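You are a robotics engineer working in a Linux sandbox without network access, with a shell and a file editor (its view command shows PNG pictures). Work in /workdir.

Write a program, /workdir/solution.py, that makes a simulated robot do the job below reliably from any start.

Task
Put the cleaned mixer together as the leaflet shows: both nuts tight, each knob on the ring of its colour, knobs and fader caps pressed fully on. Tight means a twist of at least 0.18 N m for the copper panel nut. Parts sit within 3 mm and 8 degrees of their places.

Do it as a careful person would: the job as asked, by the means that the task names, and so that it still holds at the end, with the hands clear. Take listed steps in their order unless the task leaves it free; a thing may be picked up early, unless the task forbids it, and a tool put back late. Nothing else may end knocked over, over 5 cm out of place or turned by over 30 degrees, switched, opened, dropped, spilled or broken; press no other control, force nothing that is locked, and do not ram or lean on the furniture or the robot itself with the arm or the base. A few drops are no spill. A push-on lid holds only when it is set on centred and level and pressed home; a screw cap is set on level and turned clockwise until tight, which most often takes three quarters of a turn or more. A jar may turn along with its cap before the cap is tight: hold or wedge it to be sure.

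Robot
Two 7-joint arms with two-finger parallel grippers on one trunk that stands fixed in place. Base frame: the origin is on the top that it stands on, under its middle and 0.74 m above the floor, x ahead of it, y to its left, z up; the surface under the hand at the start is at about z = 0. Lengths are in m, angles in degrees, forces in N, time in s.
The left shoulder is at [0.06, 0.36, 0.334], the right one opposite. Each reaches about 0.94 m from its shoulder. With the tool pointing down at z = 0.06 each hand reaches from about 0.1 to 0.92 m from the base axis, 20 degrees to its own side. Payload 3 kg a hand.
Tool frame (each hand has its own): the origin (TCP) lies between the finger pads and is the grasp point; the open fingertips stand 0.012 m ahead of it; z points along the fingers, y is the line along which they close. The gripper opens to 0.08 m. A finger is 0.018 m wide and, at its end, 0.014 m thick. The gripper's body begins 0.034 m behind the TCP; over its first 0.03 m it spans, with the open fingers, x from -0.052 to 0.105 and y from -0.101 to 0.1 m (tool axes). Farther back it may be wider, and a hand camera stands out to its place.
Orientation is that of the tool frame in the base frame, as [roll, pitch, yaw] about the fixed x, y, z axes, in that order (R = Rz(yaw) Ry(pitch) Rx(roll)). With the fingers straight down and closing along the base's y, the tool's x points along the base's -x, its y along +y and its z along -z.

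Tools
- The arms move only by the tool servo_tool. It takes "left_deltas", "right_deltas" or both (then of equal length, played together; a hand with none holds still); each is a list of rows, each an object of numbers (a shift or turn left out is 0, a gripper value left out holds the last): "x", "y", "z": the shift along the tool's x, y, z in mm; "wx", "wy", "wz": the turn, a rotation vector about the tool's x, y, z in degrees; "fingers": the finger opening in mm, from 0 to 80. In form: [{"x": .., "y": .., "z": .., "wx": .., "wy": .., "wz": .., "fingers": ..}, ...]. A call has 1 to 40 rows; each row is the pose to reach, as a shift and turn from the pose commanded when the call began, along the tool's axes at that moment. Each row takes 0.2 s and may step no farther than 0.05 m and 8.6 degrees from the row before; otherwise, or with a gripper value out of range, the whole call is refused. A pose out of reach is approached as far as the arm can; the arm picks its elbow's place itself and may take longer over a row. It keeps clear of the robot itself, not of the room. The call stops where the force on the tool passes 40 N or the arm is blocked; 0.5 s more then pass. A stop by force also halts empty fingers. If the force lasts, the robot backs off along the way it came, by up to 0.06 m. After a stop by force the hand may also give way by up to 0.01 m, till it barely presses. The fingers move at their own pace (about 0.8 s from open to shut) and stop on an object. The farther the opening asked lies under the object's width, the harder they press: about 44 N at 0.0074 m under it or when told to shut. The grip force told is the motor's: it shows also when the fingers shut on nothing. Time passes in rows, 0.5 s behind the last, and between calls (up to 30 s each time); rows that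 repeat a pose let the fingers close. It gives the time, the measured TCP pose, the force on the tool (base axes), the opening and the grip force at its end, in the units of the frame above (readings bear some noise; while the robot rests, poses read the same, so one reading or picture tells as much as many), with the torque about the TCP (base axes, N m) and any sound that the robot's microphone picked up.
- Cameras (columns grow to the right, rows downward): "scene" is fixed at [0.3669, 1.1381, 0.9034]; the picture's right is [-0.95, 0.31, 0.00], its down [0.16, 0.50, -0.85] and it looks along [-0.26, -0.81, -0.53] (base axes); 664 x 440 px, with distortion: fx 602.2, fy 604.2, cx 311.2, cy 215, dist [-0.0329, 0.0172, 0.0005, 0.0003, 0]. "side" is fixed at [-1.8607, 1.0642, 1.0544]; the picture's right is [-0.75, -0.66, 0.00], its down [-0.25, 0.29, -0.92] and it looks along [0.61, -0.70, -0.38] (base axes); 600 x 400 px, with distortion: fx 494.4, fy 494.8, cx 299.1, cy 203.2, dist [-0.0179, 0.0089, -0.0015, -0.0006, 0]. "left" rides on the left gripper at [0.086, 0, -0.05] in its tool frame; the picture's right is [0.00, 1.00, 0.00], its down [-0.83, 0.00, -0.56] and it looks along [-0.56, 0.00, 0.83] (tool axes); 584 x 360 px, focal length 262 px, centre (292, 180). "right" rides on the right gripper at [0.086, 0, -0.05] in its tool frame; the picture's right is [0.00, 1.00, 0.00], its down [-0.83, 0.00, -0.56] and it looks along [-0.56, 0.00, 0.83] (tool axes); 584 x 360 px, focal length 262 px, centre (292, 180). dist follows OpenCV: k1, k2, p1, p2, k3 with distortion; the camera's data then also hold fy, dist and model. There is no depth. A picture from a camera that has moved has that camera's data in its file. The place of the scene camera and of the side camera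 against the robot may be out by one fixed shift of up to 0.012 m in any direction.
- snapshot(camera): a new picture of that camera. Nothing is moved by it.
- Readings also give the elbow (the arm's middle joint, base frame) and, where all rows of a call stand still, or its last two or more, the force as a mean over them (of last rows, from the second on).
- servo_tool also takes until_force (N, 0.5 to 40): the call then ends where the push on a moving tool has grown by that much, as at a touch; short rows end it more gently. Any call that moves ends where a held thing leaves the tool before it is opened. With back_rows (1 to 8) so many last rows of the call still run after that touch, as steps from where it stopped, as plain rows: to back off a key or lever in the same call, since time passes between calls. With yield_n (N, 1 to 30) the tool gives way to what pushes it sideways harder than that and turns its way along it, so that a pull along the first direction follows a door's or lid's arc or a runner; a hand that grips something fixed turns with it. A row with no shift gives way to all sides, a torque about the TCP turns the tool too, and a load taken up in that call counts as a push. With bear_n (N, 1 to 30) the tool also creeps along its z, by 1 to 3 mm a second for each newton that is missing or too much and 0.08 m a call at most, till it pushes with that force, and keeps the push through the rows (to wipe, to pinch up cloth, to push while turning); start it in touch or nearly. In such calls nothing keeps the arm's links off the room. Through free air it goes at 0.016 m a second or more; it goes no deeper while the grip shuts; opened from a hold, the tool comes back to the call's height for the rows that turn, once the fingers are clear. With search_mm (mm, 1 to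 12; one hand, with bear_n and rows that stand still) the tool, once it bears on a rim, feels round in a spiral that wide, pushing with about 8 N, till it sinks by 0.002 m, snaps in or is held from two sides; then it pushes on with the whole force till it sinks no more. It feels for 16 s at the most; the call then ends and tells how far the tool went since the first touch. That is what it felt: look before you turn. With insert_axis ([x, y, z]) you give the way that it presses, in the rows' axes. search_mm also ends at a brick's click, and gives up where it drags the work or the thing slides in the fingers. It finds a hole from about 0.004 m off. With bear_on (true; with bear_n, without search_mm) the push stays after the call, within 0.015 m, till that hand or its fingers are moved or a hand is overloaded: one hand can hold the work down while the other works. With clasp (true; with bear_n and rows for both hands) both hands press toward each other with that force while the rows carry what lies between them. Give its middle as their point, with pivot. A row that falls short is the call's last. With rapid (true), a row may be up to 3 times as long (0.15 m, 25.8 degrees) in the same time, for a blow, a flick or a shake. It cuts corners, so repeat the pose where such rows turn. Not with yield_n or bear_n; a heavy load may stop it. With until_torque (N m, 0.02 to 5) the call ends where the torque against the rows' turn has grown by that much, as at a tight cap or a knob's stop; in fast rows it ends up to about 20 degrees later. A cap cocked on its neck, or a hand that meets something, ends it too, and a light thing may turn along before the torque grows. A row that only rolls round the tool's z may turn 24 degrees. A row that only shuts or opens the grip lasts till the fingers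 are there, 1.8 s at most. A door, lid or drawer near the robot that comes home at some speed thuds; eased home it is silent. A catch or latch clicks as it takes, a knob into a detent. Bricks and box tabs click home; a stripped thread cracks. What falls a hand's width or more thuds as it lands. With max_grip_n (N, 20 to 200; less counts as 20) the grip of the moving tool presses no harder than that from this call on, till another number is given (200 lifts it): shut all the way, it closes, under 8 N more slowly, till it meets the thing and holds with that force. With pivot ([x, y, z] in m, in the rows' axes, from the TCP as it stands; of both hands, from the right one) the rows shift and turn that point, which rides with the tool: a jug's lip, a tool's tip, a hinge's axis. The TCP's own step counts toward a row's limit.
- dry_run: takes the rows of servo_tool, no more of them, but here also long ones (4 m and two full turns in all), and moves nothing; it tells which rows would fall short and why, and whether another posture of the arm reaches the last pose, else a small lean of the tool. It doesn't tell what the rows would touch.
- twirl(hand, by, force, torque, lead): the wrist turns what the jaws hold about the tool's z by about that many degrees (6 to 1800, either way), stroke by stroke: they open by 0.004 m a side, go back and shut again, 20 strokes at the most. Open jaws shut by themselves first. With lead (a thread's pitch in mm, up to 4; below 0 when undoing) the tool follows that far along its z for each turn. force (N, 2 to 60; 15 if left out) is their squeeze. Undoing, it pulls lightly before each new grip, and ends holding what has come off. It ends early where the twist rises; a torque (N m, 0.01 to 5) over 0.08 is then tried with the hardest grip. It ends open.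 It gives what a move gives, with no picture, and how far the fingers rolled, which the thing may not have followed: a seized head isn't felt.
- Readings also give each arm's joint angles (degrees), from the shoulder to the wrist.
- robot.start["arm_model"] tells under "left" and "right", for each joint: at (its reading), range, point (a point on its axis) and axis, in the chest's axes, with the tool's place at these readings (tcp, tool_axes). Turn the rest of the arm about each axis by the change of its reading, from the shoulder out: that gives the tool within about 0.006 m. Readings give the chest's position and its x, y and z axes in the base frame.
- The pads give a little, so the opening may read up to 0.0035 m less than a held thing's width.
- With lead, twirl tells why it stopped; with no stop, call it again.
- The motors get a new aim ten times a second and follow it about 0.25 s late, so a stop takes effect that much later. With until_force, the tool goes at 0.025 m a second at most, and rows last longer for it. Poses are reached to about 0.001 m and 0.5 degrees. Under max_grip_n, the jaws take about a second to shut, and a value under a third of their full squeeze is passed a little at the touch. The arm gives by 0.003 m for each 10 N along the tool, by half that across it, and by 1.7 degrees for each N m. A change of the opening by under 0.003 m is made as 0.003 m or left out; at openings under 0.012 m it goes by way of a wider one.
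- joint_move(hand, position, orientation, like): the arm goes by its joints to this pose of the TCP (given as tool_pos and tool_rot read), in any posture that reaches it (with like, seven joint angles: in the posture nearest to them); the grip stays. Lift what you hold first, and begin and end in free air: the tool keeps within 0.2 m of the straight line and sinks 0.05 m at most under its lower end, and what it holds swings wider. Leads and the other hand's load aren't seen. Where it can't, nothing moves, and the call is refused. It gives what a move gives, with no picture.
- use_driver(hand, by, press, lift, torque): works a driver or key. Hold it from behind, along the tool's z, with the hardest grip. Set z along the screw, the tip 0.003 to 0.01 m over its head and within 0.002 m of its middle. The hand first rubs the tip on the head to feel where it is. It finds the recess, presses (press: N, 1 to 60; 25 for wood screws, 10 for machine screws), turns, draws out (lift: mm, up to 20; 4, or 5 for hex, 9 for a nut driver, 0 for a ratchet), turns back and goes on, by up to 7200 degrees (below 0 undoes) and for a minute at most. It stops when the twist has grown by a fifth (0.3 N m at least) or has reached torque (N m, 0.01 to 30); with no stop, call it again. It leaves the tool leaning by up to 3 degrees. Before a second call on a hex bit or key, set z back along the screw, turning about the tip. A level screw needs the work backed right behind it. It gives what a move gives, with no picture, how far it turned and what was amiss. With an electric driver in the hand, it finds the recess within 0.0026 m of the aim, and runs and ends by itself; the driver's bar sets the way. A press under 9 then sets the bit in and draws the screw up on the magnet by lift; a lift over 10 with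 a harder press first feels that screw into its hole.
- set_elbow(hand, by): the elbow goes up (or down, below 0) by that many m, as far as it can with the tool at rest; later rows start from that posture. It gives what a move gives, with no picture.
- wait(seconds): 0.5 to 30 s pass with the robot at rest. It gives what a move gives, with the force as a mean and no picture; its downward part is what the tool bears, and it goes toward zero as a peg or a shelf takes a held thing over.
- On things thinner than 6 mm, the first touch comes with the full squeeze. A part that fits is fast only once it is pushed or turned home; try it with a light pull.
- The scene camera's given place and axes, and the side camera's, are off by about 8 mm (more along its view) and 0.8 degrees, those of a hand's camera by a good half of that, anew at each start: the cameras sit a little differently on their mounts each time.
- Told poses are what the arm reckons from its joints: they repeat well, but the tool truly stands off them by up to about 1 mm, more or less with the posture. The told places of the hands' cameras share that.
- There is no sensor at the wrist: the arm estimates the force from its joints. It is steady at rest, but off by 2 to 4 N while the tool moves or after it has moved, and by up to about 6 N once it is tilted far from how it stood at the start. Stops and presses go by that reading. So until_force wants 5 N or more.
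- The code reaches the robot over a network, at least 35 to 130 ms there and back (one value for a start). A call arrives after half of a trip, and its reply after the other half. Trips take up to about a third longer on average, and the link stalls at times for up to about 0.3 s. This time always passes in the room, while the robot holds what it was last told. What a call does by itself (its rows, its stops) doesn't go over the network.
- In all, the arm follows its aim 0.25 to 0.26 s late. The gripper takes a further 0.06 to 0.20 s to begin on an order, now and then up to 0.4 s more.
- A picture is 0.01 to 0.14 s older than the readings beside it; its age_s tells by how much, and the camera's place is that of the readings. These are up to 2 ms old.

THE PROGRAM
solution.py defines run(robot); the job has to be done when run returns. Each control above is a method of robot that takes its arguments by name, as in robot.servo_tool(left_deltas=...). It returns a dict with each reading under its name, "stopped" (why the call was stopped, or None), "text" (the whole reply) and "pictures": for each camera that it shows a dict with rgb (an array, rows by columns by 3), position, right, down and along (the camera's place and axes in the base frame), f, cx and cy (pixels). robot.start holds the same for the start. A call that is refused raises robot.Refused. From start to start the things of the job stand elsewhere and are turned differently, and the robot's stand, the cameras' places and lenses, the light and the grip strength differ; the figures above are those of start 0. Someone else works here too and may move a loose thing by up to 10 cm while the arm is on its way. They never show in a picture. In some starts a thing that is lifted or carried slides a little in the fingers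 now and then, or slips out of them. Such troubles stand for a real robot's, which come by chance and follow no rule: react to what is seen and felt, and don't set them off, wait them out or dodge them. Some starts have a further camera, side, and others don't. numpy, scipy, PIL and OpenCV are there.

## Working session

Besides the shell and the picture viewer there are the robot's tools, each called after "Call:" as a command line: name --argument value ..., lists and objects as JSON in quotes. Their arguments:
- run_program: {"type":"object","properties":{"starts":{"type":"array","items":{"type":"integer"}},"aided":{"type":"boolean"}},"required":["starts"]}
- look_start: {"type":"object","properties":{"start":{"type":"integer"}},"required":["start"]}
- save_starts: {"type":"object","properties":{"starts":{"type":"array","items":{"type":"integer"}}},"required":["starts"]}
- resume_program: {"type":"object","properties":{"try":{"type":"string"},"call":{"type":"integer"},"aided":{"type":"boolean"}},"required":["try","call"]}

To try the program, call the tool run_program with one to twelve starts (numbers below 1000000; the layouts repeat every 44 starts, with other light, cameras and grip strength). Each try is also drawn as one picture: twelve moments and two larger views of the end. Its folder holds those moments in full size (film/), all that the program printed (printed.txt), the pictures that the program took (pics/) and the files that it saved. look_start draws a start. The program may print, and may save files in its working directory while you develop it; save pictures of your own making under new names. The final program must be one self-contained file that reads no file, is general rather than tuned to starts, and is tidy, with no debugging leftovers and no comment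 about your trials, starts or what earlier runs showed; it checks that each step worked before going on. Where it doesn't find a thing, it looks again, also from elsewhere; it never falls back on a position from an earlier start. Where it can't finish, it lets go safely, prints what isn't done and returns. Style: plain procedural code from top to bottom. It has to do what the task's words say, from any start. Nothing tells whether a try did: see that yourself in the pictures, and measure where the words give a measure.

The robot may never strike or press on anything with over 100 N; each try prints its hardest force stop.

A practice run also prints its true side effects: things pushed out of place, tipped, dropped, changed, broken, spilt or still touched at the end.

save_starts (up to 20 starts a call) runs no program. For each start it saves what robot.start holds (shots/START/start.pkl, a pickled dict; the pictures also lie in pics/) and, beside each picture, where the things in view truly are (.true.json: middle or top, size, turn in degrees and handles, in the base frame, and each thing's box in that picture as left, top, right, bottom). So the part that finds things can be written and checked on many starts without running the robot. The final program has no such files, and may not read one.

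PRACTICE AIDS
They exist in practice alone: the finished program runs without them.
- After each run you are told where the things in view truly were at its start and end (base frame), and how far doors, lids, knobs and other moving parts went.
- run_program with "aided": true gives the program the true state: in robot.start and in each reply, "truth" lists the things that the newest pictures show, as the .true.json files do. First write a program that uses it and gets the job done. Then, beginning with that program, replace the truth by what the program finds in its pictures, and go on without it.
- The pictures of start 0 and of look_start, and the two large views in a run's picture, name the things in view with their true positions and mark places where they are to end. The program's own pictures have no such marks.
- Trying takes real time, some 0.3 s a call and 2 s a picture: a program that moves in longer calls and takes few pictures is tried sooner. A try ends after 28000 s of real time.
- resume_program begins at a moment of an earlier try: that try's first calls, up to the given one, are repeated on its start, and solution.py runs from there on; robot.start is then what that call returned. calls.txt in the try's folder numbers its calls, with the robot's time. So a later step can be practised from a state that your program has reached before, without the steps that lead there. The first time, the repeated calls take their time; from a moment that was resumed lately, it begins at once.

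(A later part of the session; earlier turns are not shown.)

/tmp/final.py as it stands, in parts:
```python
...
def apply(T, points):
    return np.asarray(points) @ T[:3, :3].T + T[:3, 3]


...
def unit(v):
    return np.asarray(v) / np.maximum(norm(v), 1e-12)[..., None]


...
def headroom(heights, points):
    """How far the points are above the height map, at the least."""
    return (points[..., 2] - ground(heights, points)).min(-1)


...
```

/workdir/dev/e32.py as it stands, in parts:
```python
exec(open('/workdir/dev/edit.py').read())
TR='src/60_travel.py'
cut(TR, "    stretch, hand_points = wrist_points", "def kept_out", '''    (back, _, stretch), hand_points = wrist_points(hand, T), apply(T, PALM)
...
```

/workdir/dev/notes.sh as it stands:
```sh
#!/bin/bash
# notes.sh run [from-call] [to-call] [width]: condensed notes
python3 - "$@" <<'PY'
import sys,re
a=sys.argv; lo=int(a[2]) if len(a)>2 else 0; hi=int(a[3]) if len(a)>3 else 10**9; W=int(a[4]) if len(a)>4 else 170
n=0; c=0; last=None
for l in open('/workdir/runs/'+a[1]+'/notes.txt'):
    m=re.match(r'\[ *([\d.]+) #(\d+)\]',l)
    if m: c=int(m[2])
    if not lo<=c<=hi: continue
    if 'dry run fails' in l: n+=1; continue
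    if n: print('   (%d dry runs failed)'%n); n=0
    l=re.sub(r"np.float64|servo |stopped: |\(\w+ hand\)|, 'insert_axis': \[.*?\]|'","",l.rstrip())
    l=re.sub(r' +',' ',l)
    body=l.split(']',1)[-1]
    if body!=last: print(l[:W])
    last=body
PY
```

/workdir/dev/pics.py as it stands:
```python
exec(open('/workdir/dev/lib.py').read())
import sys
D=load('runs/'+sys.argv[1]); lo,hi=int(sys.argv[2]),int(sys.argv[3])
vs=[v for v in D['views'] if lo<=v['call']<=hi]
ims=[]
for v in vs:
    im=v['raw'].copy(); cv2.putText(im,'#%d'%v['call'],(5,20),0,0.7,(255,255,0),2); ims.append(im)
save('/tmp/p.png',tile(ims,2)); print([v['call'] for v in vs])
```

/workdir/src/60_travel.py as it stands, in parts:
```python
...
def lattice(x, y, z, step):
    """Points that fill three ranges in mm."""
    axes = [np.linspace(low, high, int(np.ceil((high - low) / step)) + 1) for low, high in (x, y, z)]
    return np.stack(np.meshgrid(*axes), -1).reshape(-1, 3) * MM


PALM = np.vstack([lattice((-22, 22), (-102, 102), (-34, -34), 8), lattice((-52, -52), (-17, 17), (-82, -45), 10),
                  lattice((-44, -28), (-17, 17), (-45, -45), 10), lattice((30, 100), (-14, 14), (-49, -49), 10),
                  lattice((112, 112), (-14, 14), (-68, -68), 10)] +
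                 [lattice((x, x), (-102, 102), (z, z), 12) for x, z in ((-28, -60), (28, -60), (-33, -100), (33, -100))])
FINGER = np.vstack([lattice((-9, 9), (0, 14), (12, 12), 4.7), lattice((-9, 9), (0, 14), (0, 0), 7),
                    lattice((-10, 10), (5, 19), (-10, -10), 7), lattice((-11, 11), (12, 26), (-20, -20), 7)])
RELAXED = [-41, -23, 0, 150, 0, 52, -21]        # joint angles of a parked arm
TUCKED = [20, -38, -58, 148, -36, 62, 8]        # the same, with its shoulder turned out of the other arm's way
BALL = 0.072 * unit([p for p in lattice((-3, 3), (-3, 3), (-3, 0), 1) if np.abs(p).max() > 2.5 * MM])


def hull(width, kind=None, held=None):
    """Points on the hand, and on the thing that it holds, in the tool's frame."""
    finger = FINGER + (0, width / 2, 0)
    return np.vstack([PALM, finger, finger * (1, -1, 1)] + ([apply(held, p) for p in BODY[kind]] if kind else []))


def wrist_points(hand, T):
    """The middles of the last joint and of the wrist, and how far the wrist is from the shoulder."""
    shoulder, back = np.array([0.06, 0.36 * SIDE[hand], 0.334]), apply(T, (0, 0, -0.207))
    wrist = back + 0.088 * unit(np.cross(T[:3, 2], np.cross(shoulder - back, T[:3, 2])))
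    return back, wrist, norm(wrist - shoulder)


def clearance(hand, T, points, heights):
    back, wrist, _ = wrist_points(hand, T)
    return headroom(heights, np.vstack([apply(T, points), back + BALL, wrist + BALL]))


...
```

View /tmp/p.png

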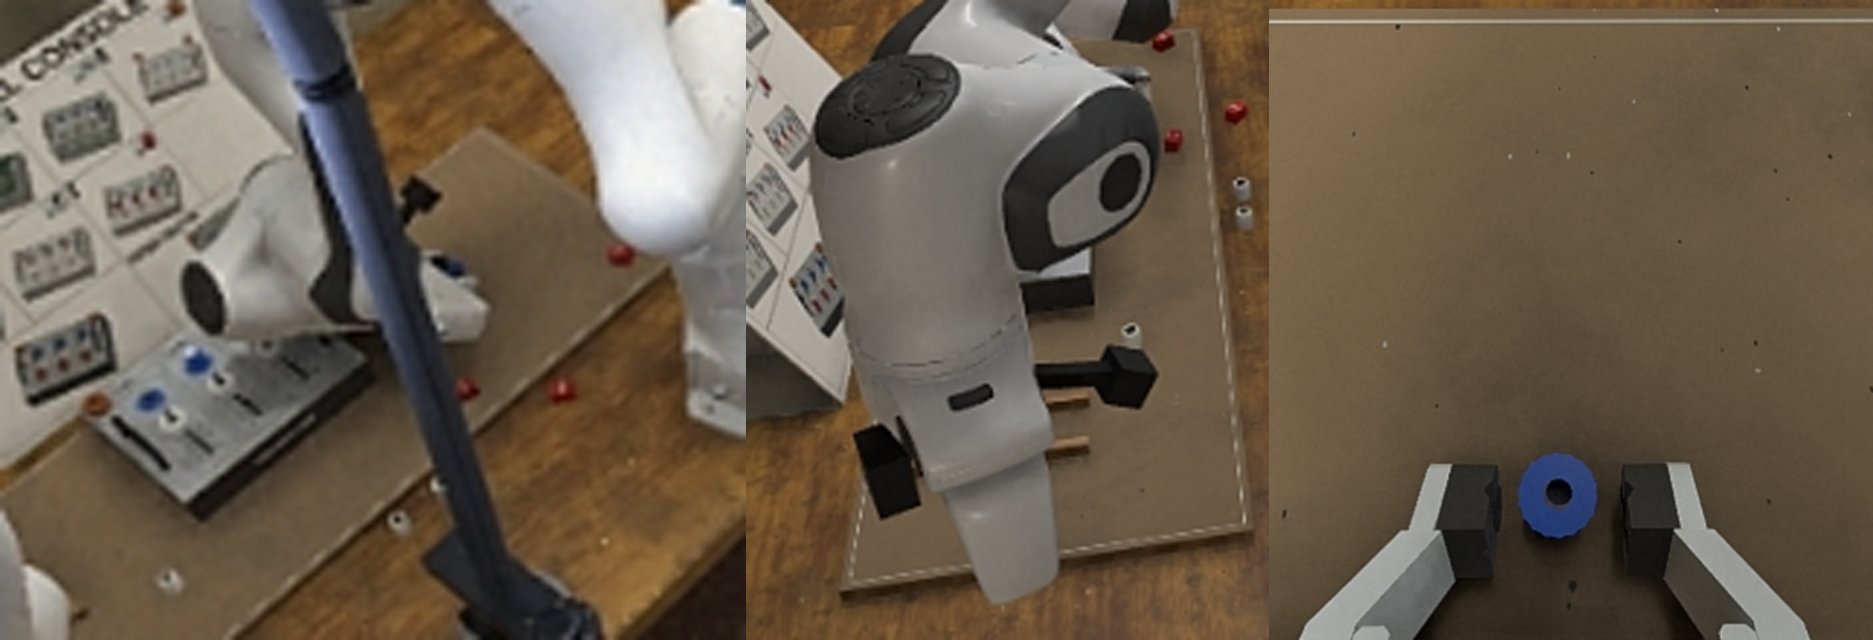

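```bash
cd /workdir && dev/notes.sh 033_start58 286 300 200; grep -n "blue" runs/033_start58/notes.txt | head -12 | cut -c1-200; python3 dev/pics.py 033_start58 290 335; cat src/50_parts.py
```

```text
[ 665.1 #287] [left] 22 {until_force: 7} row 19 : touch pos [453.5 1.1 73.8] F [-2.2, 1.2, 2.0] M [0.13, -0.34, 0.06] w 0.0156 33.7
[ 665.1 #287] rests at 1.2 [0. 0.]
[ 666.6 #288] [left] 5 {bear_n: 20} None pos [453.6 0.9 72.3] F [-3.0, 6.1, 19.4] M [0.23, 0.11, 0.06] w 0.0156 34.0
[ 666.6 #288] text: heard: snap
[ 666.6 #288] pressed to -0.3 [heard: snap]
[ 669.6 #290] CHECKPOINT step4
[ 676.0 #291] joint_move {hand: right, position: [0.36, -0.62, 0.28]} None pos [ 360.1 -619.8 279.7] F [1.5, 2.8, -0.2] M [-0.38, 0.17, 0.0] w 0.028 q [17.2, -39.5, -55.8, 148.1, -36.3, 62.1, 7.4]
[ 676.0 #292] grasp blue left (170 -262 17.7 yaw -105 pitch -28) move cost 245 open 28
[ 680.6 #294] agreement 0.55
[ 680.6 #294] inspect blue (169.7 -265.2 8.3 | yaw -15.7 tilt 90.0)
[ 680.6 #295] grasp blue left (171 -262 16.6 yaw -106 pitch -24) move cost 212 open 28
[ 691.4 #298] gripped 15.6 for 15.7 33.9 off [0.43 0.2 0.38]
[ 692.5 #300] set down blue (370 -237 29.1 yaw -90 pitch -24) cost 110
57:[ 242.0 #146]   found blue (169.0 -265.2 9.0 | yaw -19.4 tilt 180.0) 0.79
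58:[ 242.0 #146]   found blue (238.9 168.1 21.0 | yaw -4.9 tilt 0.0) 0.78
60:[ 242.0 #146]   found blue (251.1 115.1 21.0 | yaw -2.0 tilt 0.0) 0.77
104:[ 552.5 #238] grasp blue right (251 115 28.5 yaw 15 pitch 0) straight cost 8 open 28
107:[ 557.7 #240] inspect blue (251.3 115.0 21.0 | yaw 0.0 tilt 0.0) 
108:[ 557.7 #241] grasp blue right (251 115 28.5 yaw 15 pitch 0) straight cost 8 open 28
111:[ 571.0 #247] in hand blue [ 0.    0.12 -0.26] 1.0 
119:[ 584.4 #255] grasp blue right (239 168 28.5 yaw 30 pitch 0) straight cost 8 open 28
122:[ 592.7 #257] inspect blue (239.3 168.1 21.0 | yaw 0.0 tilt 0.0) 
123:[ 592.7 #258] grasp blue right (239 168 28.5 yaw 30 pitch 0) straight cost 8 open 28
125:[ 608.0 #263] lost blue near [0.24 0.17 0.02]
128:[ 630.0 #273]   found blue (294.6 127.7 21.0 | yaw -17.9 tilt 0.0) 0.86
[294, 313, 316, 333]


# ------------------------------------------------------------------ the small parts
# A skin has one row per surface point: place (3), normal (3), area, and what it shows: 0 body, 1 mark, 2 slot.
# The origin is the middle of the part and z points to its top.

def lathe(profile, step=1.2):
    """Skin of a round part from its outline: (radius, height, mark) from the top's middle to the bottom's."""
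    rows = []
    for (r0, z0, mark), (r1, z1, _) in zip(profile, profile[1:]):
        length = np.hypot(r1 - r0, z1 - z0)
        bands = max(1, round(length / step))
        for s in (np.arange(bands) + 0.5) / bands:
            r, z = r0 + s * (r1 - r0), z0 + s * (z1 - z0)
            count = max(4, round(2 * np.pi * r / step))
            for a in (np.arange(count) + s * bands / 2) * 2 * np.pi / count:
                out, up = (z0 - z1) / length, (r1 - r0) / length
                rows.append([r * np.cos(a), r * np.sin(a), z, out * np.cos(a), out * np.sin(a), up,
                             2 * np.pi * r / count * length / bands, mark])
    return np.array(rows) * [MM, MM, MM, 1, 1, 1, 1, 1]


def brick(size, step=1.15):
    """Skin of a box with a stripe across its top and a slot in its bottom."""
    rows = []
    for k in range(3):
        u, v = (np.linspace(-n / 2, n / 2, 2 * round(n / step) + 1)[1::2] for n in (size[(k + 1) % 3], size[(k + 2) % 3]))
        for side in (-1, 1):
            for a in u:
                for b in v:
                    shows = 0 if k < 2 else abs(a) < 1.5 if side > 0 else 2 * (abs(a) < 4 and abs(b) < 1.3)
                    rows.append(np.r_[np.roll([side * size[k] / 2, a, b], k) * MM, side * np.eye(3)[k], (u[1] - u[0]) * (v[1] - v[0]), shows])
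    return np.array(rows)


NAMES = {'nut': 'nut', 'blue': 'blue knob', 'white': 'white knob', 'cap': 'fader cap'}
SMALL_STEPS = [('nut', stud) for stud in STUDS] + \
              [(kind, (x, y)) for kind, x in (('blue', BLUE_X), ('white', WHITE_X), ('cap', LEVER_X)) for y in CHANNELS]
KNOB_SKIN = lathe([(0, 9, 1), (5, 9, 0), (7.8, 9, 0), (8.4, -9, 0), (0, -9, 0)])
SKIN = {'nut': lathe([(0, 7, 1), (2.8, 7, 0), (11.8, 7, 0), (11.8, -3, 0), (6, -7, 0), (2.8, -7, 1), (0, -7, 0)], 1.4),
        'blue': KNOB_SKIN, 'white': KNOB_SKIN, 'cap': brick((22, 14, 15))}
SIZE = {kind: np.array(size) * MM for kind, size in
        {'nut': (24, 24, 14), 'blue': (17, 17, 18), 'white': (17, 17, 18), 'cap': (22, 14, 15)}.items()}
BODY = {'card': [corners(b) for b in CARD_BODY], 'panel': [corners(b) for b in PANEL_BODY],
        **{kind: [skin[::3, :3]] for kind, skin in SKIN.items()}}
MARK = {kind: {'edges': edges, 'boxes': []} for kind, edges in {       # the outline of what each part has on its top
    'nut': circle(0, 0, 7, 3, -LIGHT, 14), 'blue': circle(0, 0, 9, 5, np.array([1, 0, 0]), 16),
    'white': circle(0, 0, 9, -5.1, LIGHT, 28, wall=-1),
    'cap': rectangle((-1, 1), (-7, 7), 7.5, np.array([0, 0.5, 0.5]), step=2)}.items()}
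NUT_FACES = {angle: {'edges': np.vstack([MARK['nut']['edges'], circle(0, 0, z, 11.7, np.array([1, -0.5, -0.5]), 20)]), 'boxes': []}
             for angle, z in ((0, 7), (180, 3))}                       # its hole and rim, upright and upside down
CHANCE = np.random.default_rng(0)


def hues(rgb):
    """Per kind of part, how much each pixel has its colour, with the least that counts."""
    light = np.log(rgb + 6)
    red, yellow = light[..., 0] - light[..., 1], light[..., 1] - light[..., 2]
    glare = ramp(rgb.mean(-1), 155, 190) * ramp(yellow, 0.03, 0.09)
    return {'nut': (np.maximum(np.minimum(red - 0.3 * yellow, 0.8 * yellow + 0.05), 0.32 * glare), 0.2),
            'cap': (np.minimum(red - yellow, red + 0.15), 0.25),
            'blue': (np.minimum(-yellow, 0.8 * (red - yellow) + 0.3), 0.15),
            'white': (-np.abs(red + yellow - 0.03) - 0.5 * np.abs(red - yellow), -0.25)}


def pixel_rays(view, pixels, depth):
    uv = (pixels - view['centre']) / view['f']
    return apply(eye(view), np.concatenate([uv, np.ones(uv.shape[:-1] + (1,))], -1) * depth)


def accounted_for(view, pixels):
    """Which of the pixels show the panel's coloured rings or a small part that is fitted already."""
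    mask = np.zeros(view['rgb'].shape[:2], np.float32)
    shapes = [apply(SCENE['panel']['pose'], circle(x, y, 0, 14, LIGHT, 16)[:, :3]) for x in (BLUE_X, WHITE_X) for y in CHANNELS]
    shapes += [apply(part['pose'], 1.15 * BODY[part['kind']][0]) for part in SCENE['fitted'] if part['kind'] in SKIN]
    for points in shapes:
        if apply(inv(eye(view)), points)[:, 2].min() > 0.02:
            cv2.fillConvexPoly(mask, cv2.convexHull(np.int32(np.round(project(view, points)))), 1)
    return sample(mask, pixels) > 0.5


def evidence(view, kind, centre):
    """For the picture's patch round a part: how much each pixel speaks for its body, its mark and its slot, and whether it counts."""
    depth = apply(inv(eye(view)), centre)[2]
    scale = view['f'] / max(depth, 0.05) * MM
    half = int(32 * scale)
    corner = np.round(project(view, centre)) - half
    pixels = corner + np.stack(np.meshgrid(*[np.arange(2 * half + 1)] * 2), -1)
    seen = visible(view, pixel_rays(view, pixels.reshape(-1, 2), depth)).reshape(pixels.shape[:2])
    seen &= ~accounted_for(view, pixels)
    if centre[2] < BOARD_Z + 3 * MM:        # on the table, the board's edge may hide some of it
        rays = apply(inv(SCENE['board']), np.vstack([eye(view)[:3, 3], pixel_rays(view, pixels.reshape(-1, 2), depth - 8 * MM)]))
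        seen &= ~screened(rays[0], rays[1:], FIXTURES['board']).reshape(seen.shape)
    radius = norm(pixels - corner - half) / scale
    if seen[radius < 12].mean() < 0.35 or not seen[radius > 20].any():
        return None
    rgb = sample(view['rgb'], pixels)
    hue, least = hues(rgb)[kind]
    inside, outside = np.percentile(hue[seen & (radius < 12)], 80), np.percentile(hue[seen & (radius > 20)], 65)
    middle = np.clip(0.5 * (inside + outside), least - 0.15, least + 0.2)
    own = ramp(hue, *(middle + np.array([-1, 1]) * np.clip(0.25 * (inside - outside), 0.025, 0.1)))
    shine = rgb.min(-1) if kind in ('blue', 'cap') else rgb.mean(-1)
    core = seen & (radius < 12) & (own > 0.5)
    level = np.percentile(shine[core], 70 if kind == 'white' else 50) if core.any() else 100
    slot = np.zeros_like(own)
    if kind in ('blue', 'cap'):
        wide, narrow = np.ones((int(7 * scale) | 1,) * 2), np.ones((int(4.5 * scale) + 1 | 1,) * 2)
        near = cv2.blur(own, wide.shape)
        if kind == 'cap':       # its stripe and slot are narrow, unlike a face in the light or in the shade
            level = np.maximum(level, cv2.morphologyEx(shine, cv2.MORPH_OPEN, narrow))
            slot = ramp(rgb[..., 0] / (cv2.morphologyEx(rgb[..., 0], cv2.MORPH_CLOSE, narrow) + 1), 0.85, 0.65) * ramp(near, 0.5, 0.6)
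        mark = ramp(shine / (level + 8), 1.25, 1.9) * ramp(cv2.dilate(near, wide), 0.2, 0.4) * ramp(rgb[..., 2] / rgb[..., 1], 0.8, 0.9)
    else:
        mark = ramp(shine / level, 0.75, 0.5) * (ramp(hue, -0.6, -0.35) if kind == 'white' else 1)
    body = own if kind == 'nut' else own * (1 - mark) * (1 - slot)
    maps = np.dstack([2 * body - 1, 3 * mark - 1.5, 3 * slot - 1, np.ones_like(own)]) * seen[..., None]
    return {'corner': corner, 'maps': np.float32(maps), 'seen': seen, 'depth': depth, 'view': view}


def cover(patch, skin, places, turns):
    """For many poses at once: the evidence under the part's image, and the most that it could be."""
    view = patch['view']
    camera = inv(eye(view))
    R, t = np.float32(camera[:3, :3] @ turns).transpose(0, 2, 1), np.float32(apply(camera, places))[:, None]
    skin = np.float32(skin)
    points, normals = skin[:, :3] @ R + t, skin[:, 3:6] @ R
    depth = points[..., 2]
    area = np.maximum(-(points * normals).sum(-1), 0) * skin[:, 6] * (patch['depth'] ** 2 / depth ** 3)
    pixels = points[..., :2] / depth[..., None] * view['f'] + np.float32(view['centre'] - patch['corner'])
    values, total = sample(patch['maps'], pixels), skin[:, 6].sum() / 4
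    return (area * values[:, np.arange(len(skin)), np.int32(skin[:, 7])]).sum(1) / total, (area * values[..., 3]).sum(1) / total


def lean(kind, turns):
    """How far (degrees) the part leans from the nearest way in which it can lie flat."""
    up = np.abs(turns[..., 2, :])
    flat = up.max(-1) if kind == 'cap' else np.maximum(up[..., 2], norm(up[..., :2]))
    return np.degrees(np.arccos(np.clip(flat, 0, 1)))


def improve(score, T, spread, rounds, count):
    """Random search round the pose, with a spread (mm and degrees, base axes) that narrows from round to round."""
    place, rot = T[:3, 3], T[:3, :3]
    for k in range(rounds):
        steps = CHANCE.normal(size=(count, 6)) * np.r_[np.multiply(spread[:3], MM), np.radians(spread[3:])] * 0.78 ** k
        steps[0] = 0
        step = steps[np.argsort(-score(place + steps[:, :3], spin(steps[:, 3:]) @ rot))[:max(2, count // 12)]].mean(0)
        place, rot = place + step[:3], spin(step[3:]) @ rot
    return score(place[None], rot[None])[0], pose(place, rot)


def ways_to_lie(kind):
    if kind == 'cap':
        return [turn('z', yaw) @ turn(axis, angle) for axis, angle, span in (('x', 0, 180), ('x', 180, 180), ('x', 90, 360), ('y', 90, 360))
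                for yaw in range(0, span, 45)]
    return [np.eye(3), turn('x', 180)] + [turn('z', yaw) @ turn('x', 90) for yaw in range(0, 360, 45)]


def agreement(view, part):
    """How well the part stands out at its pose in the view (up to 1), or None if the view doesn't show the place."""
    T, skin = part['pose'], SKIN[part['kind']]
    patch = evidence(view, part['kind'], T[:3, 3])
    if patch is None:
        return None
    found, most = cover(patch, skin, T[None, :3, 3], T[None, :3, :3])
    outside = np.ones(patch['seen'].shape, np.uint8)
    cv2.fillConvexPoly(outside, cv2.convexHull(np.int32(np.round(project(view, apply(T, skin[:, :3])) - patch['corner']))), 0)
    away = cv2.distanceTransform(outside, cv2.DIST_L2, 3) * patch['depth'] / view['f']
    ring = (away > 2.5 * MM) & (away < 10 * MM) & patch['seen']
    return found[0] / most[0] - 0.75 * (patch['maps'][ring, 0].mean() + 1) if most[0] > 0.3 and ring.any() else None


def fit_part(part, views, heights):
    """Finds how a loose part lies, from the views that show it."""
    kind, skin, centre = part['kind'], SKIN[part['kind']], part['pose'][:3, 3]
    patches = sorted(filter(None, (evidence(view, kind, centre) for view in views)), key=lambda p: p['depth'])[:3]
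    if not patches:
        return
    weights = np.array([p['depth'] ** -2 for p in patches])
    bed = np.minimum(cv2.erode(heights, np.ones((17, 17))), BOARD_Z)

    def gaps(places, turns):
        return headroom(heights, skin[::5, :3] @ turns.transpose(0, 2, 1) + places[:, None])

    def score(places, turns, every=1):
        seen = sum(w * cover(p, skin[::every], places, turns)[0] for w, p in zip(weights, patches)) / weights.sum()
        sunk = np.maximum(ground(bed, places) + SIZE[kind].min() / 2 - 1.5 * MM - places[:, 2], 0) / MM
        as_left = part.get('handled', False) * (turns[..., 2] @ part['pose'][:3, 2] > 0.7)
        afloat = np.minimum(np.abs(gaps(places, turns)) / MM, 4)
        return seen + 0.03 * as_left - 0.012 * afloat - 0.1 * sunk - 0.004 * np.minimum(lean(kind, turns), 12)

    floor = ground(heights, centre)
    starts = [pose((*centre[:2], floor - (skin[:, :3] @ rot[2]).min()), rot) for rot in ways_to_lie(kind)] + [part['pose']]
    rough = [improve(lambda p, r: score(p, r, 3), T, (3, 3, 1, 3, 3, 16), 5, 30) for T in starts]
    rough.sort(key=lambda r: -r[0])
    fine = [improve(score, T, spread, 12, 48) for _, T in rough[:3] for spread in ((1, 1, 1, 2, 2, 8), (2, 2, 3, 16, 16, 12))]
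    T = max(fine, key=lambda r: r[0])[1]
    alike = [T @ pose(rot=turn('x', angle)) for angle in range(0, 360, 90 if kind == 'cap' else 180)]
    T = max((improve(score, T, (0.7, 0.7, 0.7, 4, 4, 4), 8, 48) for T in alike), key=lambda r: r[0])[1]
    if lean(kind, T[:3, :3]) < 7:
        T = squared(kind, T, UP)
        sink = gaps(T[None, :3, 3], T[None, :3, :3])[0]
        if abs(sink) < 4 * MM:
            T = improve(score, raised(T, -sink), (0.8, 0.8, 0, 0, 0, 3), 8, 36)[1]
    part['pose'] = T


def squared(kind, T, direction):
    """The part turned by the least angle that makes it lie flat against a face that looks in the direction."""
    own = direction @ T[:3, :3]
    if kind == 'cap' or abs(own[2]) > 0.7:
        axis = np.eye(3)[np.argmax(np.abs(own))] * np.sign(own[np.argmax(np.abs(own))])
    else:
        axis = unit(own * (1, 1, 0))
    return pose(T[:3, 3], spin(swing(T[:3, :3] @ axis, direction)) @ T[:3, :3])


def spots(view, kind, z):
    """Places on the level z where a patch of the kind's colour and size stands out, with how well it does."""
    cell = 1.5 * MM
    middle = on_level(view, view['centre'], z)
    places = np.stack(np.broadcast_arrays(*[middle[i] + np.expand_dims(np.arange(-230, 231) * cell, i) for i in (0, 1)], z), -1)
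    pixels = project(view, places)
    hue, least = hues(sample(view['rgb'], pixels))[kind]
    seen = visible(view, places[::3, ::3].reshape(-1, 3)).reshape(154, 154)
    seen = cv2.erode(cv2.resize(np.float32(seen), hue.shape), np.ones((9, 9))) > 0.99
    around = cv2.blur(np.float32(hue), (41, 41))
    own = np.float32(ramp(hue, least - 0.03, least + 0.03) * ramp(hue - around, 0.02, 0.08) * ~accounted_for(view, pixels))
    radius = norm(np.stack(np.meshgrid(*[np.arange(-17, 18)] * 2), -1)) * cell
    core, ring = radius < 0.45 * SIZE[kind][:2].mean(), (radius > 0.019) & (radius < 0.025)
    score = cv2.filter2D(own, -1, np.float32(core / core.sum() - 1.5 * ring / ring.sum())) * seen
    score = cv2.GaussianBlur(np.float32(score), (0, 0), 1)
    peaks = (score == cv2.dilate(score, np.ones((17, 17)))) & (score > 0.35)
    return sorted(zip(score[peaks], places[peaks]), key=lambda s: -s[0])
```

View /tmp/p.png

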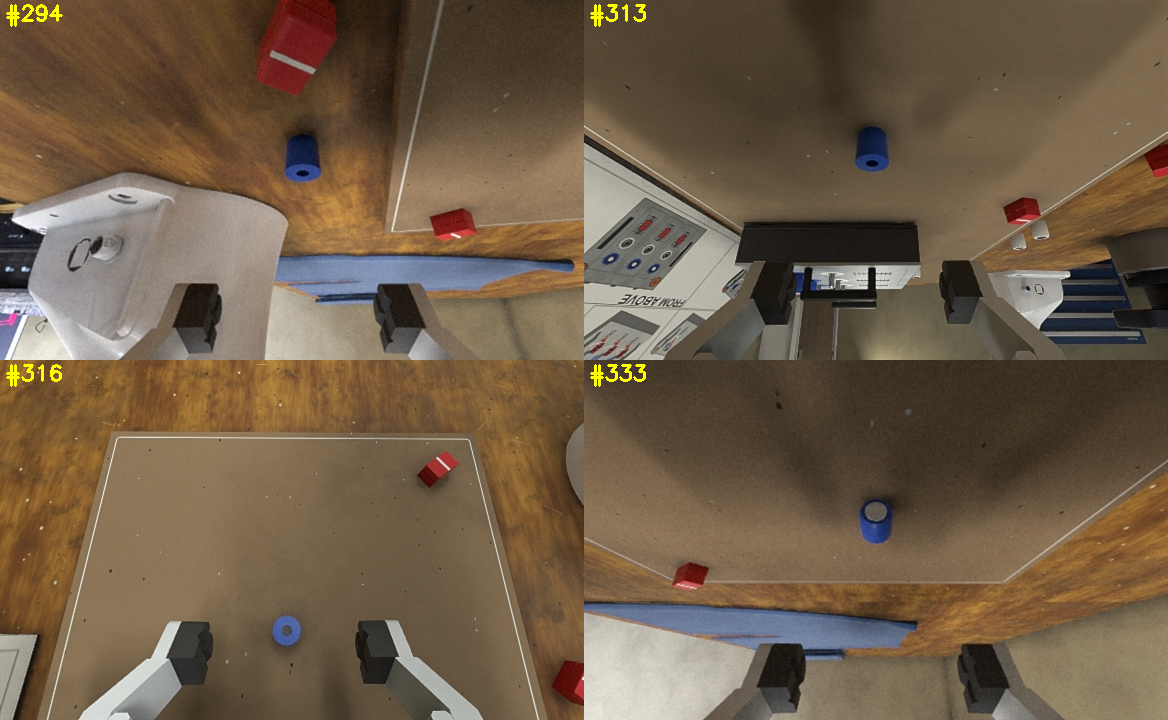

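```bash
cd /workdir && cp -r src old/src_034 && cat dev/edit.py && python3 - <<'EOF'
import re
p='src/60_travel.py'; s=open(p).read()
s=s.replace("""FINGER = np.vstack([lattice((-9, 9), (0, 14), (12, 12), 4.7)""","""NECK = np.vstack([lattice((x, x), (-104, 104), (-150, -60), 11) for x in (-37, 37)] +
                 [lattice((x, x), (-30, 30), (-170, -100), 10) for x in (-54, 54)])
FINGER = np.vstack([lattice((-9, 9), (0, 14), (12, 12), 4.7)""")
s=s.replace("BALL = 0.072 * unit([p for p in lattice((-3, 3), (-3, 3), (-3, 0), 1) if np.abs(p).max() > 2.5 * MM])\n","")
s=s.replace("RELAXED = [","BALL = 0.075 * unit([p for p in lattice((-6, 6), (-6, 6), (-6, 0), 1) if np.abs(p).max() > 5.5 * MM])\nRELAXED = [")
s=s.replace("np.vstack([PALM, finger, finger * (1, -1, 1)]","np.vstack([PALM, NECK, finger, finger * (1, -1, 1)]")
s=s.replace("""    back, wrist, _ = wrist_points(hand, T)
    return headroom(heights, np.vstack([apply(T, points), back + BALL, wrist + BALL]))""","""    \"\"\"How far the points on the hand, and the arm's last links, are above the height map.\"\"\"
    back, wrist, _ = wrist_points(hand, T)
    axle = 0.75 * np.cross(T[:3, 2], wrist - back)
    links = [middle + BALL for middle in (back, wrist, wrist + axle, wrist - axle)]
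    return headroom(heights, np.vstack([apply(T, points)] + links))""")
open(p,'w').write(s)
EOF
grep -n "hull(\|clearance(\|PALM\|BALL" src/*.py | cut -c1-170; cat dev/bench.py | head -40
```

```text
def sub(f, a, b, n=1):
    s = open(f).read()
    assert s.count(a) >= 1, (f, a)
    open(f, 'w').write(s.replace(a, b) if n == 0 else s.replace(a, b, n))
def cut(f, start, end, new):
    s = open(f).read(); i = s.index(start); j = s.index(end, i) if end else len(s)
    open(f, 'w').write(s[:i] + new + s[j:])
src/60_travel.py:11:PALM = np.vstack([lattice((-22, 22), (-102, 102), (-34, -34), 8), lattice((-52, -52), (-17, 17), (-82, -45), 10),
src/60_travel.py:19:BALL = 0.075 * unit([p for p in lattice((-6, 6), (-6, 6), (-6, 0), 1) if np.abs(p).max() > 5.5 * MM])
src/60_travel.py:24:def hull(width, kind=None, held=None):
src/60_travel.py:27:    return np.vstack([PALM, NECK, finger, finger * (1, -1, 1)] + ([apply(held, p) for p in BODY[kind]] if kind else []))
src/60_travel.py:37:def clearance(hand, T, points, heights):
src/60_travel.py:41:    links = [middle + BALL for middle in (back, wrist, wrist + axle, wrist - axle)]
src/60_travel.py:47:    (back, _, stretch), hand_points = wrist_points(hand, T), apply(T, PALM)
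src/60_travel.py:71:    levels = np.array([T[2, 3] + margin - clearance(hand, T, points, heights) for T in poses])
src/60_travel.py:119:        poses = route(hand, tool(hand), park_pose(hand), hull(opening(hand)), skyline())
src/60_travel.py:148:    poses = route(hand, tool(hand), goal, hull(max(opening(hand), fingers or 0), kind, held), skyline(thing), margin)
src/60_travel.py:163:        way = route(hand, start, raised(stop, 0.06), hull(0.04), heights)
src/80_handle.py:84:        points = hull(option['opening'])
src/80_handle.py:85:        lift = max(0, 2 * MM - clearance(hand, option['tool'], points, heights))
src/80_handle.py:92:            if clearance(hand, stops[1], points, heights) < 0 and thing['kind'] in ('card', 'panel'):
src/80_handle.py:207:        lower(robot, hand, raised(T, -apply(T, hull(opening(hand), thing['kind'], grasp['held']))[:, 2].min()), 0.003)
import sys, glob as G
SRC=sys.argv[1]; KINDS=sys.argv[2].split(',')
for _f in sorted(G.glob('/workdir/%s/*.py'%SRC)) + ['/workdir/dev/dbg.py']:
    exec(compile(open(_f).read(), _f, 'exec'))
import glob
from multiprocessing import Pool
note=lambda *a:None
def job(run):
    cv2.setNumThreads(1)
    out=[]
    try:
        D=load(run); cp=pickle.load(open(run+'/cp_survey.pkl','rb'))
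    except Exception as e: return out
    SCENE.update(cp['scene'])
    sv=[w for w in D['views'] if w['tag']=='survey'][:4]
    heights=relief(without=SCENE['loose'])
    def truths(v,kind): return [t for t in v['truth'] or [] if TRUE_NAME[kind] in t['name'] and t['centre'][2]<0.035]
    def test(tag,views,kind,t):
        c=np.array(t['centre'])
        p={'kind':kind,'pose':pose(c+CHANCE.normal(size=3)*[.002,.002,0])}
        if support(p,views) is None: return
        fit_part(p,views,heights)
        err=norm(p['pose'][:3,3]-c)*1000
        dy=abs(wrap(t['yaw']+90-yaw_of(p['pose']),180)) if kind=='cap' and t['tilt']<5 else 0
        out.append((tag,kind,run[-11:],views[0]['id'],round(err,1),round(t['tilt']),round(tilt_of(p['pose'])),round(dy),round(support(p,views) or 0,2)))
    for kind in KINDS:
        seen=[]
        for v in sv:
            for t in truths(v,kind):
                if all(norm(np.array(t['centre'])-s)>.005 for s in seen):
                    seen.append(np.array(t['centre'])); test('far',sv,kind,t)
        for v in D['views']:
            if v['tag']==kind and v['opening']>0.05:
                for t in truths(v,kind):
                    if norm(np.array(t['centre'])-v['tool'][:3,3])<0.09: test('near',[v],kind,t)
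    return out
if __name__=='__main__':
    runs=sorted(glob.glob('/workdir/runs/018_start3')+glob.glob('/workdir/runs/02[16-9]_*')+glob.glob('/workdir/runs/03*'))
    R=sum(Pool(2).map(job,runs,1),[])
    for tag in ('far','near'):
```

```bash
cd /workdir && cat src/70_find.py
```

```text
# ------------------------------------------------------------------ finding things

SURE = 0.33         # the agreement from which a small part counts as seen
MEASURED = {}       # per hand: the pose of the case as that hand sees it


def hand_for(xyz):
    return 'left' if xyz[1] > 0 else 'right'


def view_of(robot, hand, target, distance, yaw=0, pitch=25):
    goals = [viewpoint(target, distance, yaw, pitch + more) for more in (0, 8, 16, 24)]
    travel(robot, hand, min(goals, key=lambda T: max(strain(hand, T), 0.8)), fingers=0.08)
    return look(robot, hand)


def note_layout(views):
    """Takes the work board, the leaflet and the panel's strips from the first views; tells whether they show them."""
    rough, score = max((match(view, CASE, BOARD_Z + RAIL_Z)[0] for view in views), key=lambda r: r[1])
    panel = next((T for T in (panel_in(view, PANEL_Z) for view in views) if T is not None), None)
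    note('layout', show(rough), score, panel is not None and show(panel))
    if score < 0.55 or panel is None:
        return False
    board = level_at(case_near(views, rough)[0], BOARD_Z + RAIL_Z)
    if MEASURED and gap(board, SCENE['case'])[0] < 0.015:
        board = SCENE['case']
    SCENE.update(board=board, leaflet=leaflet_in(views, board), rest=level_at(panel, PANEL_Z))
    note('board', show(board), 'leaflet', show(SCENE['leaflet']))
    return True


def find_layout(robot):
    """Finds the case, the leaflet and the panel roughly; gives the views, or None."""
    move(robot, {hand: pose((-0.08, 0, 0.03)) @ tool(hand) for hand in HANDS})
    views = []
    for left, right, pitch in ((0.14, -0.32, 20), (0.33, -0.1, 26), (0.05, -0.45, 14)):
        move(robot, {hand: viewpoint((0.44, y, 0), 0.37, 0, pitch) for hand, y in zip(HANDS, (left, right))}, fingers=0.08)
        views += [look(robot, hand) for hand in HANDS]
        if note_layout(views):
            SCENE.update(case=SCENE['board'], panel={'kind': 'panel', 'pose': SCENE['rest']})
            return views
    return None


def find_panel(robot, hand):
    """Looks for the panel round where it was last."""
    centre = SCENE['panel']['pose'][:3, 3]
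    for distance, yaw, pitch in ((0.28, 0, 28), (0.36, -25, 20), (0.36, 25, 30)):
        view = view_of(robot, hand, centre, distance, yaw, pitch)
        for z in (centre[2], PANEL_Z, BOARD_Z + RIM_Z + 0.01, BOARD_Z + PLATE, 0.04):
            T = panel_in(view, z)
            if T is not None:
                SCENE['panel']['pose'] = T
                return True
    return False


def calibrate(robot, hand):
    """Finds how the hand's camera sits, by viewing the panel from four sides."""
    for attempt in range(4):
        panel = SCENE['panel']['pose']
        facing = bearing(hand, panel[:3, 3]) + 8 * attempt
        views = []
        for yaw, pitch, aside in ((0, 15, 0.045), (-60, 5, -0.045), (-120, 25, 0.045), (55, 10, -0.045)):
            yaw = facing + SIDE[hand] * yaw
            views.append(view_of(robot, hand, panel[:3, 3] + SIDE[hand] * aside * turn('z', yaw)[:, 1], 0.21, yaw, pitch))
        result = mount_from(views, panel)
        if result:
            MOUNT[hand], SCENE['panel']['pose'] = result
            return True
        find_panel(robot, hand)
    return False


def find_mixer(robot, hand):
    """Looks for the mixer from further off, in case it has been moved."""
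    view = view_of(robot, hand, SCENE['case'][:3, 3], 0.3)
    model, height = (PANEL, SEAT_Z['panel']) if is_fitted('panel', (0, 0)) else (CASE, 0)
    T, share = case_near([view], raised(match(view, model, BOARD_Z + RAIL_Z + height)[0][0], -height))
    note('mixer found', show(T), round(share, 2))
    if share > 0.7:
        note_case(T)


def measure_case(robot, hand):
    """Measures where the open case stands, as exactly as this hand can tell."""
    for height in (0.12, 0.15, 0.1):
        fits = []
        for y in (-0.04, 0.04):
            travel(robot, hand, SCENE['case'] @ downward((0, y, height), 0, 8), fingers=0.08)
            fits.append(case_near([look(robot, hand)], SCENE['case']))
        (A, B), shares = zip(*fits)
        note('measured', hand, show(A), show(B), np.round(shares, 2))
        if min(shares) > (0.5 if SCENE['fitted'] else 0.8) and gap(A, B)[0] < 4 * MM:
            MEASURED[hand] = A @ nudge(six_of(inv(A) @ B) / 2)
            note_case(MEASURED[hand])
            return True
        find_mixer(robot, hand)
    return False


def in_work_area(place):
    """Whether a loose thing may lie there: by the work board, short of the leaflet and clear of the arms' columns."""
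    return abs(apply(inv(SCENE['board']), place)[1]) < 0.52 and place[0] > 0.03 and apply(inv(SCENE['leaflet']), place)[0] < -0.01 \
        and min(norm(from_shoulder(hand, place)) for hand in HANDS) > 0.1


def add_cards(view, levels=(BOARD_Z,)):
    """Brings the list of loose cards up to date with what the view shows."""
    for card in list(SCENE['cards']):
        if visible(view, apply(card['pose'], CARD['edges'][:, :3])).mean() > 0.9 and card_near(view, card['pose']) is None:
            forget(card)
    for z in levels:
        for rough, score in match(view, CARD, z + PCB, 5):
            T = card_near(view, rough) if score > 0.35 else None
            if T is not None and in_work_area(T[:3, 3]) and all(gap(T, c['pose'])[0] > 0.015 for c in SCENE['cards'] + SCENE['fitted']):
                SCENE['cards'].append({'kind': 'card', 'pose': T})
    note('cards', [show(c['pose']) for c in SCENE['cards']])


def find_cards(robot, near, count=1):
    """Looks for loose cards, first near the place given and then all over the board."""
    board = apply(SCENE['board'], [(0, y, 0) for y in (-0.3, -0.05, -0.5, 0.25)])
    for target, yaw, pitch in [(near, 0, 28)] + [(p, yaw, pitch) for yaw, pitch in ((0, 30), (25, 15)) for p in board]:
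        add_cards(view_of(robot, hand_for(target), (*target[:2], BOARD_Z), 0.3, yaw, pitch), (BOARD_Z, BOARD_Z + RIM_Z - 0.01))
        if len(SCENE['cards']) >= count:
            return True
    return False


def support(part, views):
    """How well the views that show its place bear the part out, the nearer ones counting more."""
    votes = [(agreement(view, part), norm(eye(view)[:3, 3] - part['pose'][:3, 3]) ** -2) for view in views]
    votes = [vote for vote in votes if vote[0] is not None]
    return np.average([v for v, _ in votes], weights=[w for _, w in votes]) if votes else None


def add_parts(views, z=0.015, sought=None):
    """Brings the list of small loose parts up to date with what the views show on a level.
    A part that was taken for something else may turn out to be of the kind sought."""
    kinds = {kind for kind, place in SMALL_STEPS if not is_fitted(kind, place) and (z < 0.02 or kind == sought)}
    for part in list(SCENE['loose']):
        if support(part, views) is not None and support(part, views) < 0.1:
            forget(part)
    heights, options = relief(without=SCENE['loose']), []
    sighted = [(score, kind, place, view) for view in views for kind in sorted(kinds) for score, place in spots(view, kind, z)]
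    for _, kind, place, view in sorted(sighted, key=lambda spot: -spot[0]):
        level = ground(heights, place) + 0.009
        place = on_level(view, project(view, place), level)
        taken = (loose(kind) if kind == sought else SCENE['loose']) + [p for p in options if p['kind'] == kind]
        if abs(level - z) > 0.016 or not in_work_area(place) or any(norm((p['pose'][:3, 3] - place)[:2]) < 0.014 for p in taken):
            continue
        part = {'kind': kind, 'pose': pose(place), 'views': views}
        if (support(part, views) or 0) > -0.25:
            fit_part(part, views, heights)
            part['sure'] = support(part, views) or 0
            options.append(part)
    for part in sorted(options, key=lambda p: -p['sure']):
        rivals = [p for p in SCENE['loose'] if gap(part['pose'], p['pose'])[0] < 0.014]
        haunted = any(gap(part['pose'], ghost)[0] < 0.012 for ghost in SCENE['ghosts'])
        if part['sure'] > (0.6 if haunted else SURE) and all(part['kind'] == sought != p['kind'] and p['sure'] < part['sure'] + 0.1 for p in rivals):
            for rival in rivals:
                forget(rival)
            SCENE['loose'].append(part)
            note('  found', part['kind'], show(part['pose']), round(part['sure'], 2))
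        elif part['sure'] > 0.2: note('  rejected', part['kind'], show(part['pose']), round(part['sure'], 2))


def survey(robot, sought=None, yaw=0, pitch=30, x=0.24):
    """Looks over the strip in front of the mixer."""
    views = []
    for hand, ys in (('left', (0.3, 0.08)), ('right', (-0.14, -0.36))):
        views += [view_of(robot, hand, (x, y, 0), 0.3, SIDE[hand] * yaw, pitch) for y in ys]
    add_parts(views, sought=sought)


def look_round(robot, kind, place):
    """Looks for small parts round a place, and for one of the kind on the panel too."""
    hand, target = hand_for(place), (np.clip(place[0], 0.22, 0.46), np.clip(place[1], -0.48, 0.48), 0.02)
    views = [view_of(robot, hand, target, 0.27, yaw, pitch) for yaw, pitch in ((-15, 32), (15, 18))]
    for z in (0.015, SCENE['panel']['pose'][2, 3] + 0.009):
        add_parts(views, z, kind)


def find_part(robot, kind, near):
    """Searches for a small part of the kind, further and further afield."""
    beside = apply(SCENE['board'], [(0, y, 0) for y in (0, -0.25, 0.25, -0.48)])
    for search, arguments in [(look_round, [near]), (survey, [20, 24, 0.22])] + [(look_round, [p]) for p in beside]:
        search(robot, kind, *arguments)
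        if loose(kind):
            return True
    return False


def part_near(view, part):
    """A small part's pose from a close view, or None if it isn't there. If it was missed like this before
    and then plainly seen again from further off, that pose holds."""
    before = part['pose']
    part['views'] = [view] + (part['views'] if (agreement(view, part) or 0) > 0.1 else [])
    fit_part(part, part['views'], relief(without=SCENE['loose']))
    sure = agreement(view, part) or 0
    options = []
    if part['kind'] == 'nut' and abs(part['pose'][2, 2]) > 0.99:
        options = NUT_FACES.items()
    elif part['kind'] != 'cap' and part['pose'][2, 2] > 0.99:
        options = [(0, MARK[part['kind']])]
    best = 0.7
    for angle, face in options:
        T, share = fit([view], face, pose(part['pose'][:3, 3]), (3, 3, 0.1, 0.1, 0.1, 0.1), (5, 3, 2))
        note('  face', angle, round(share, 2), (T - part['pose'])[:2, 3] / MM, 'tilt was %.0f' % tilt_of(part['pose']))
        if share > best:
            part['pose'], sure, best = pose(T[:3, 3], turn('x', angle)), 1, share
    note('  agreement', round(sure, 2))
    if sure < (0.15 if part['sure'] > 0.45 else SURE):
        part['pose'] = before
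        return before if part.get('seen again') and part['sure'] > 0.5 else None
    part['sure'] = max(part['sure'], sure)
    return part['pose']


def inspect(robot, hand, thing):
    """Has a close look at a thing and corrects its pose; tells whether it is there."""
    view = look(robot, hand)
    if thing['kind'] == 'panel':
        T, share = fit([view], PANEL, thing['pose'], FREE)
        T = T if share > 0.75 else None
    else:
        T = card_near(view, thing['pose']) if thing['kind'] == 'card' else part_near(view, thing)
    note('inspect', thing['kind'], T is not None and show(T), check(thing['kind'], T if T is not None else thing['pose']))
    if T is not None:
        thing['pose'] = T
    return T is not None
```

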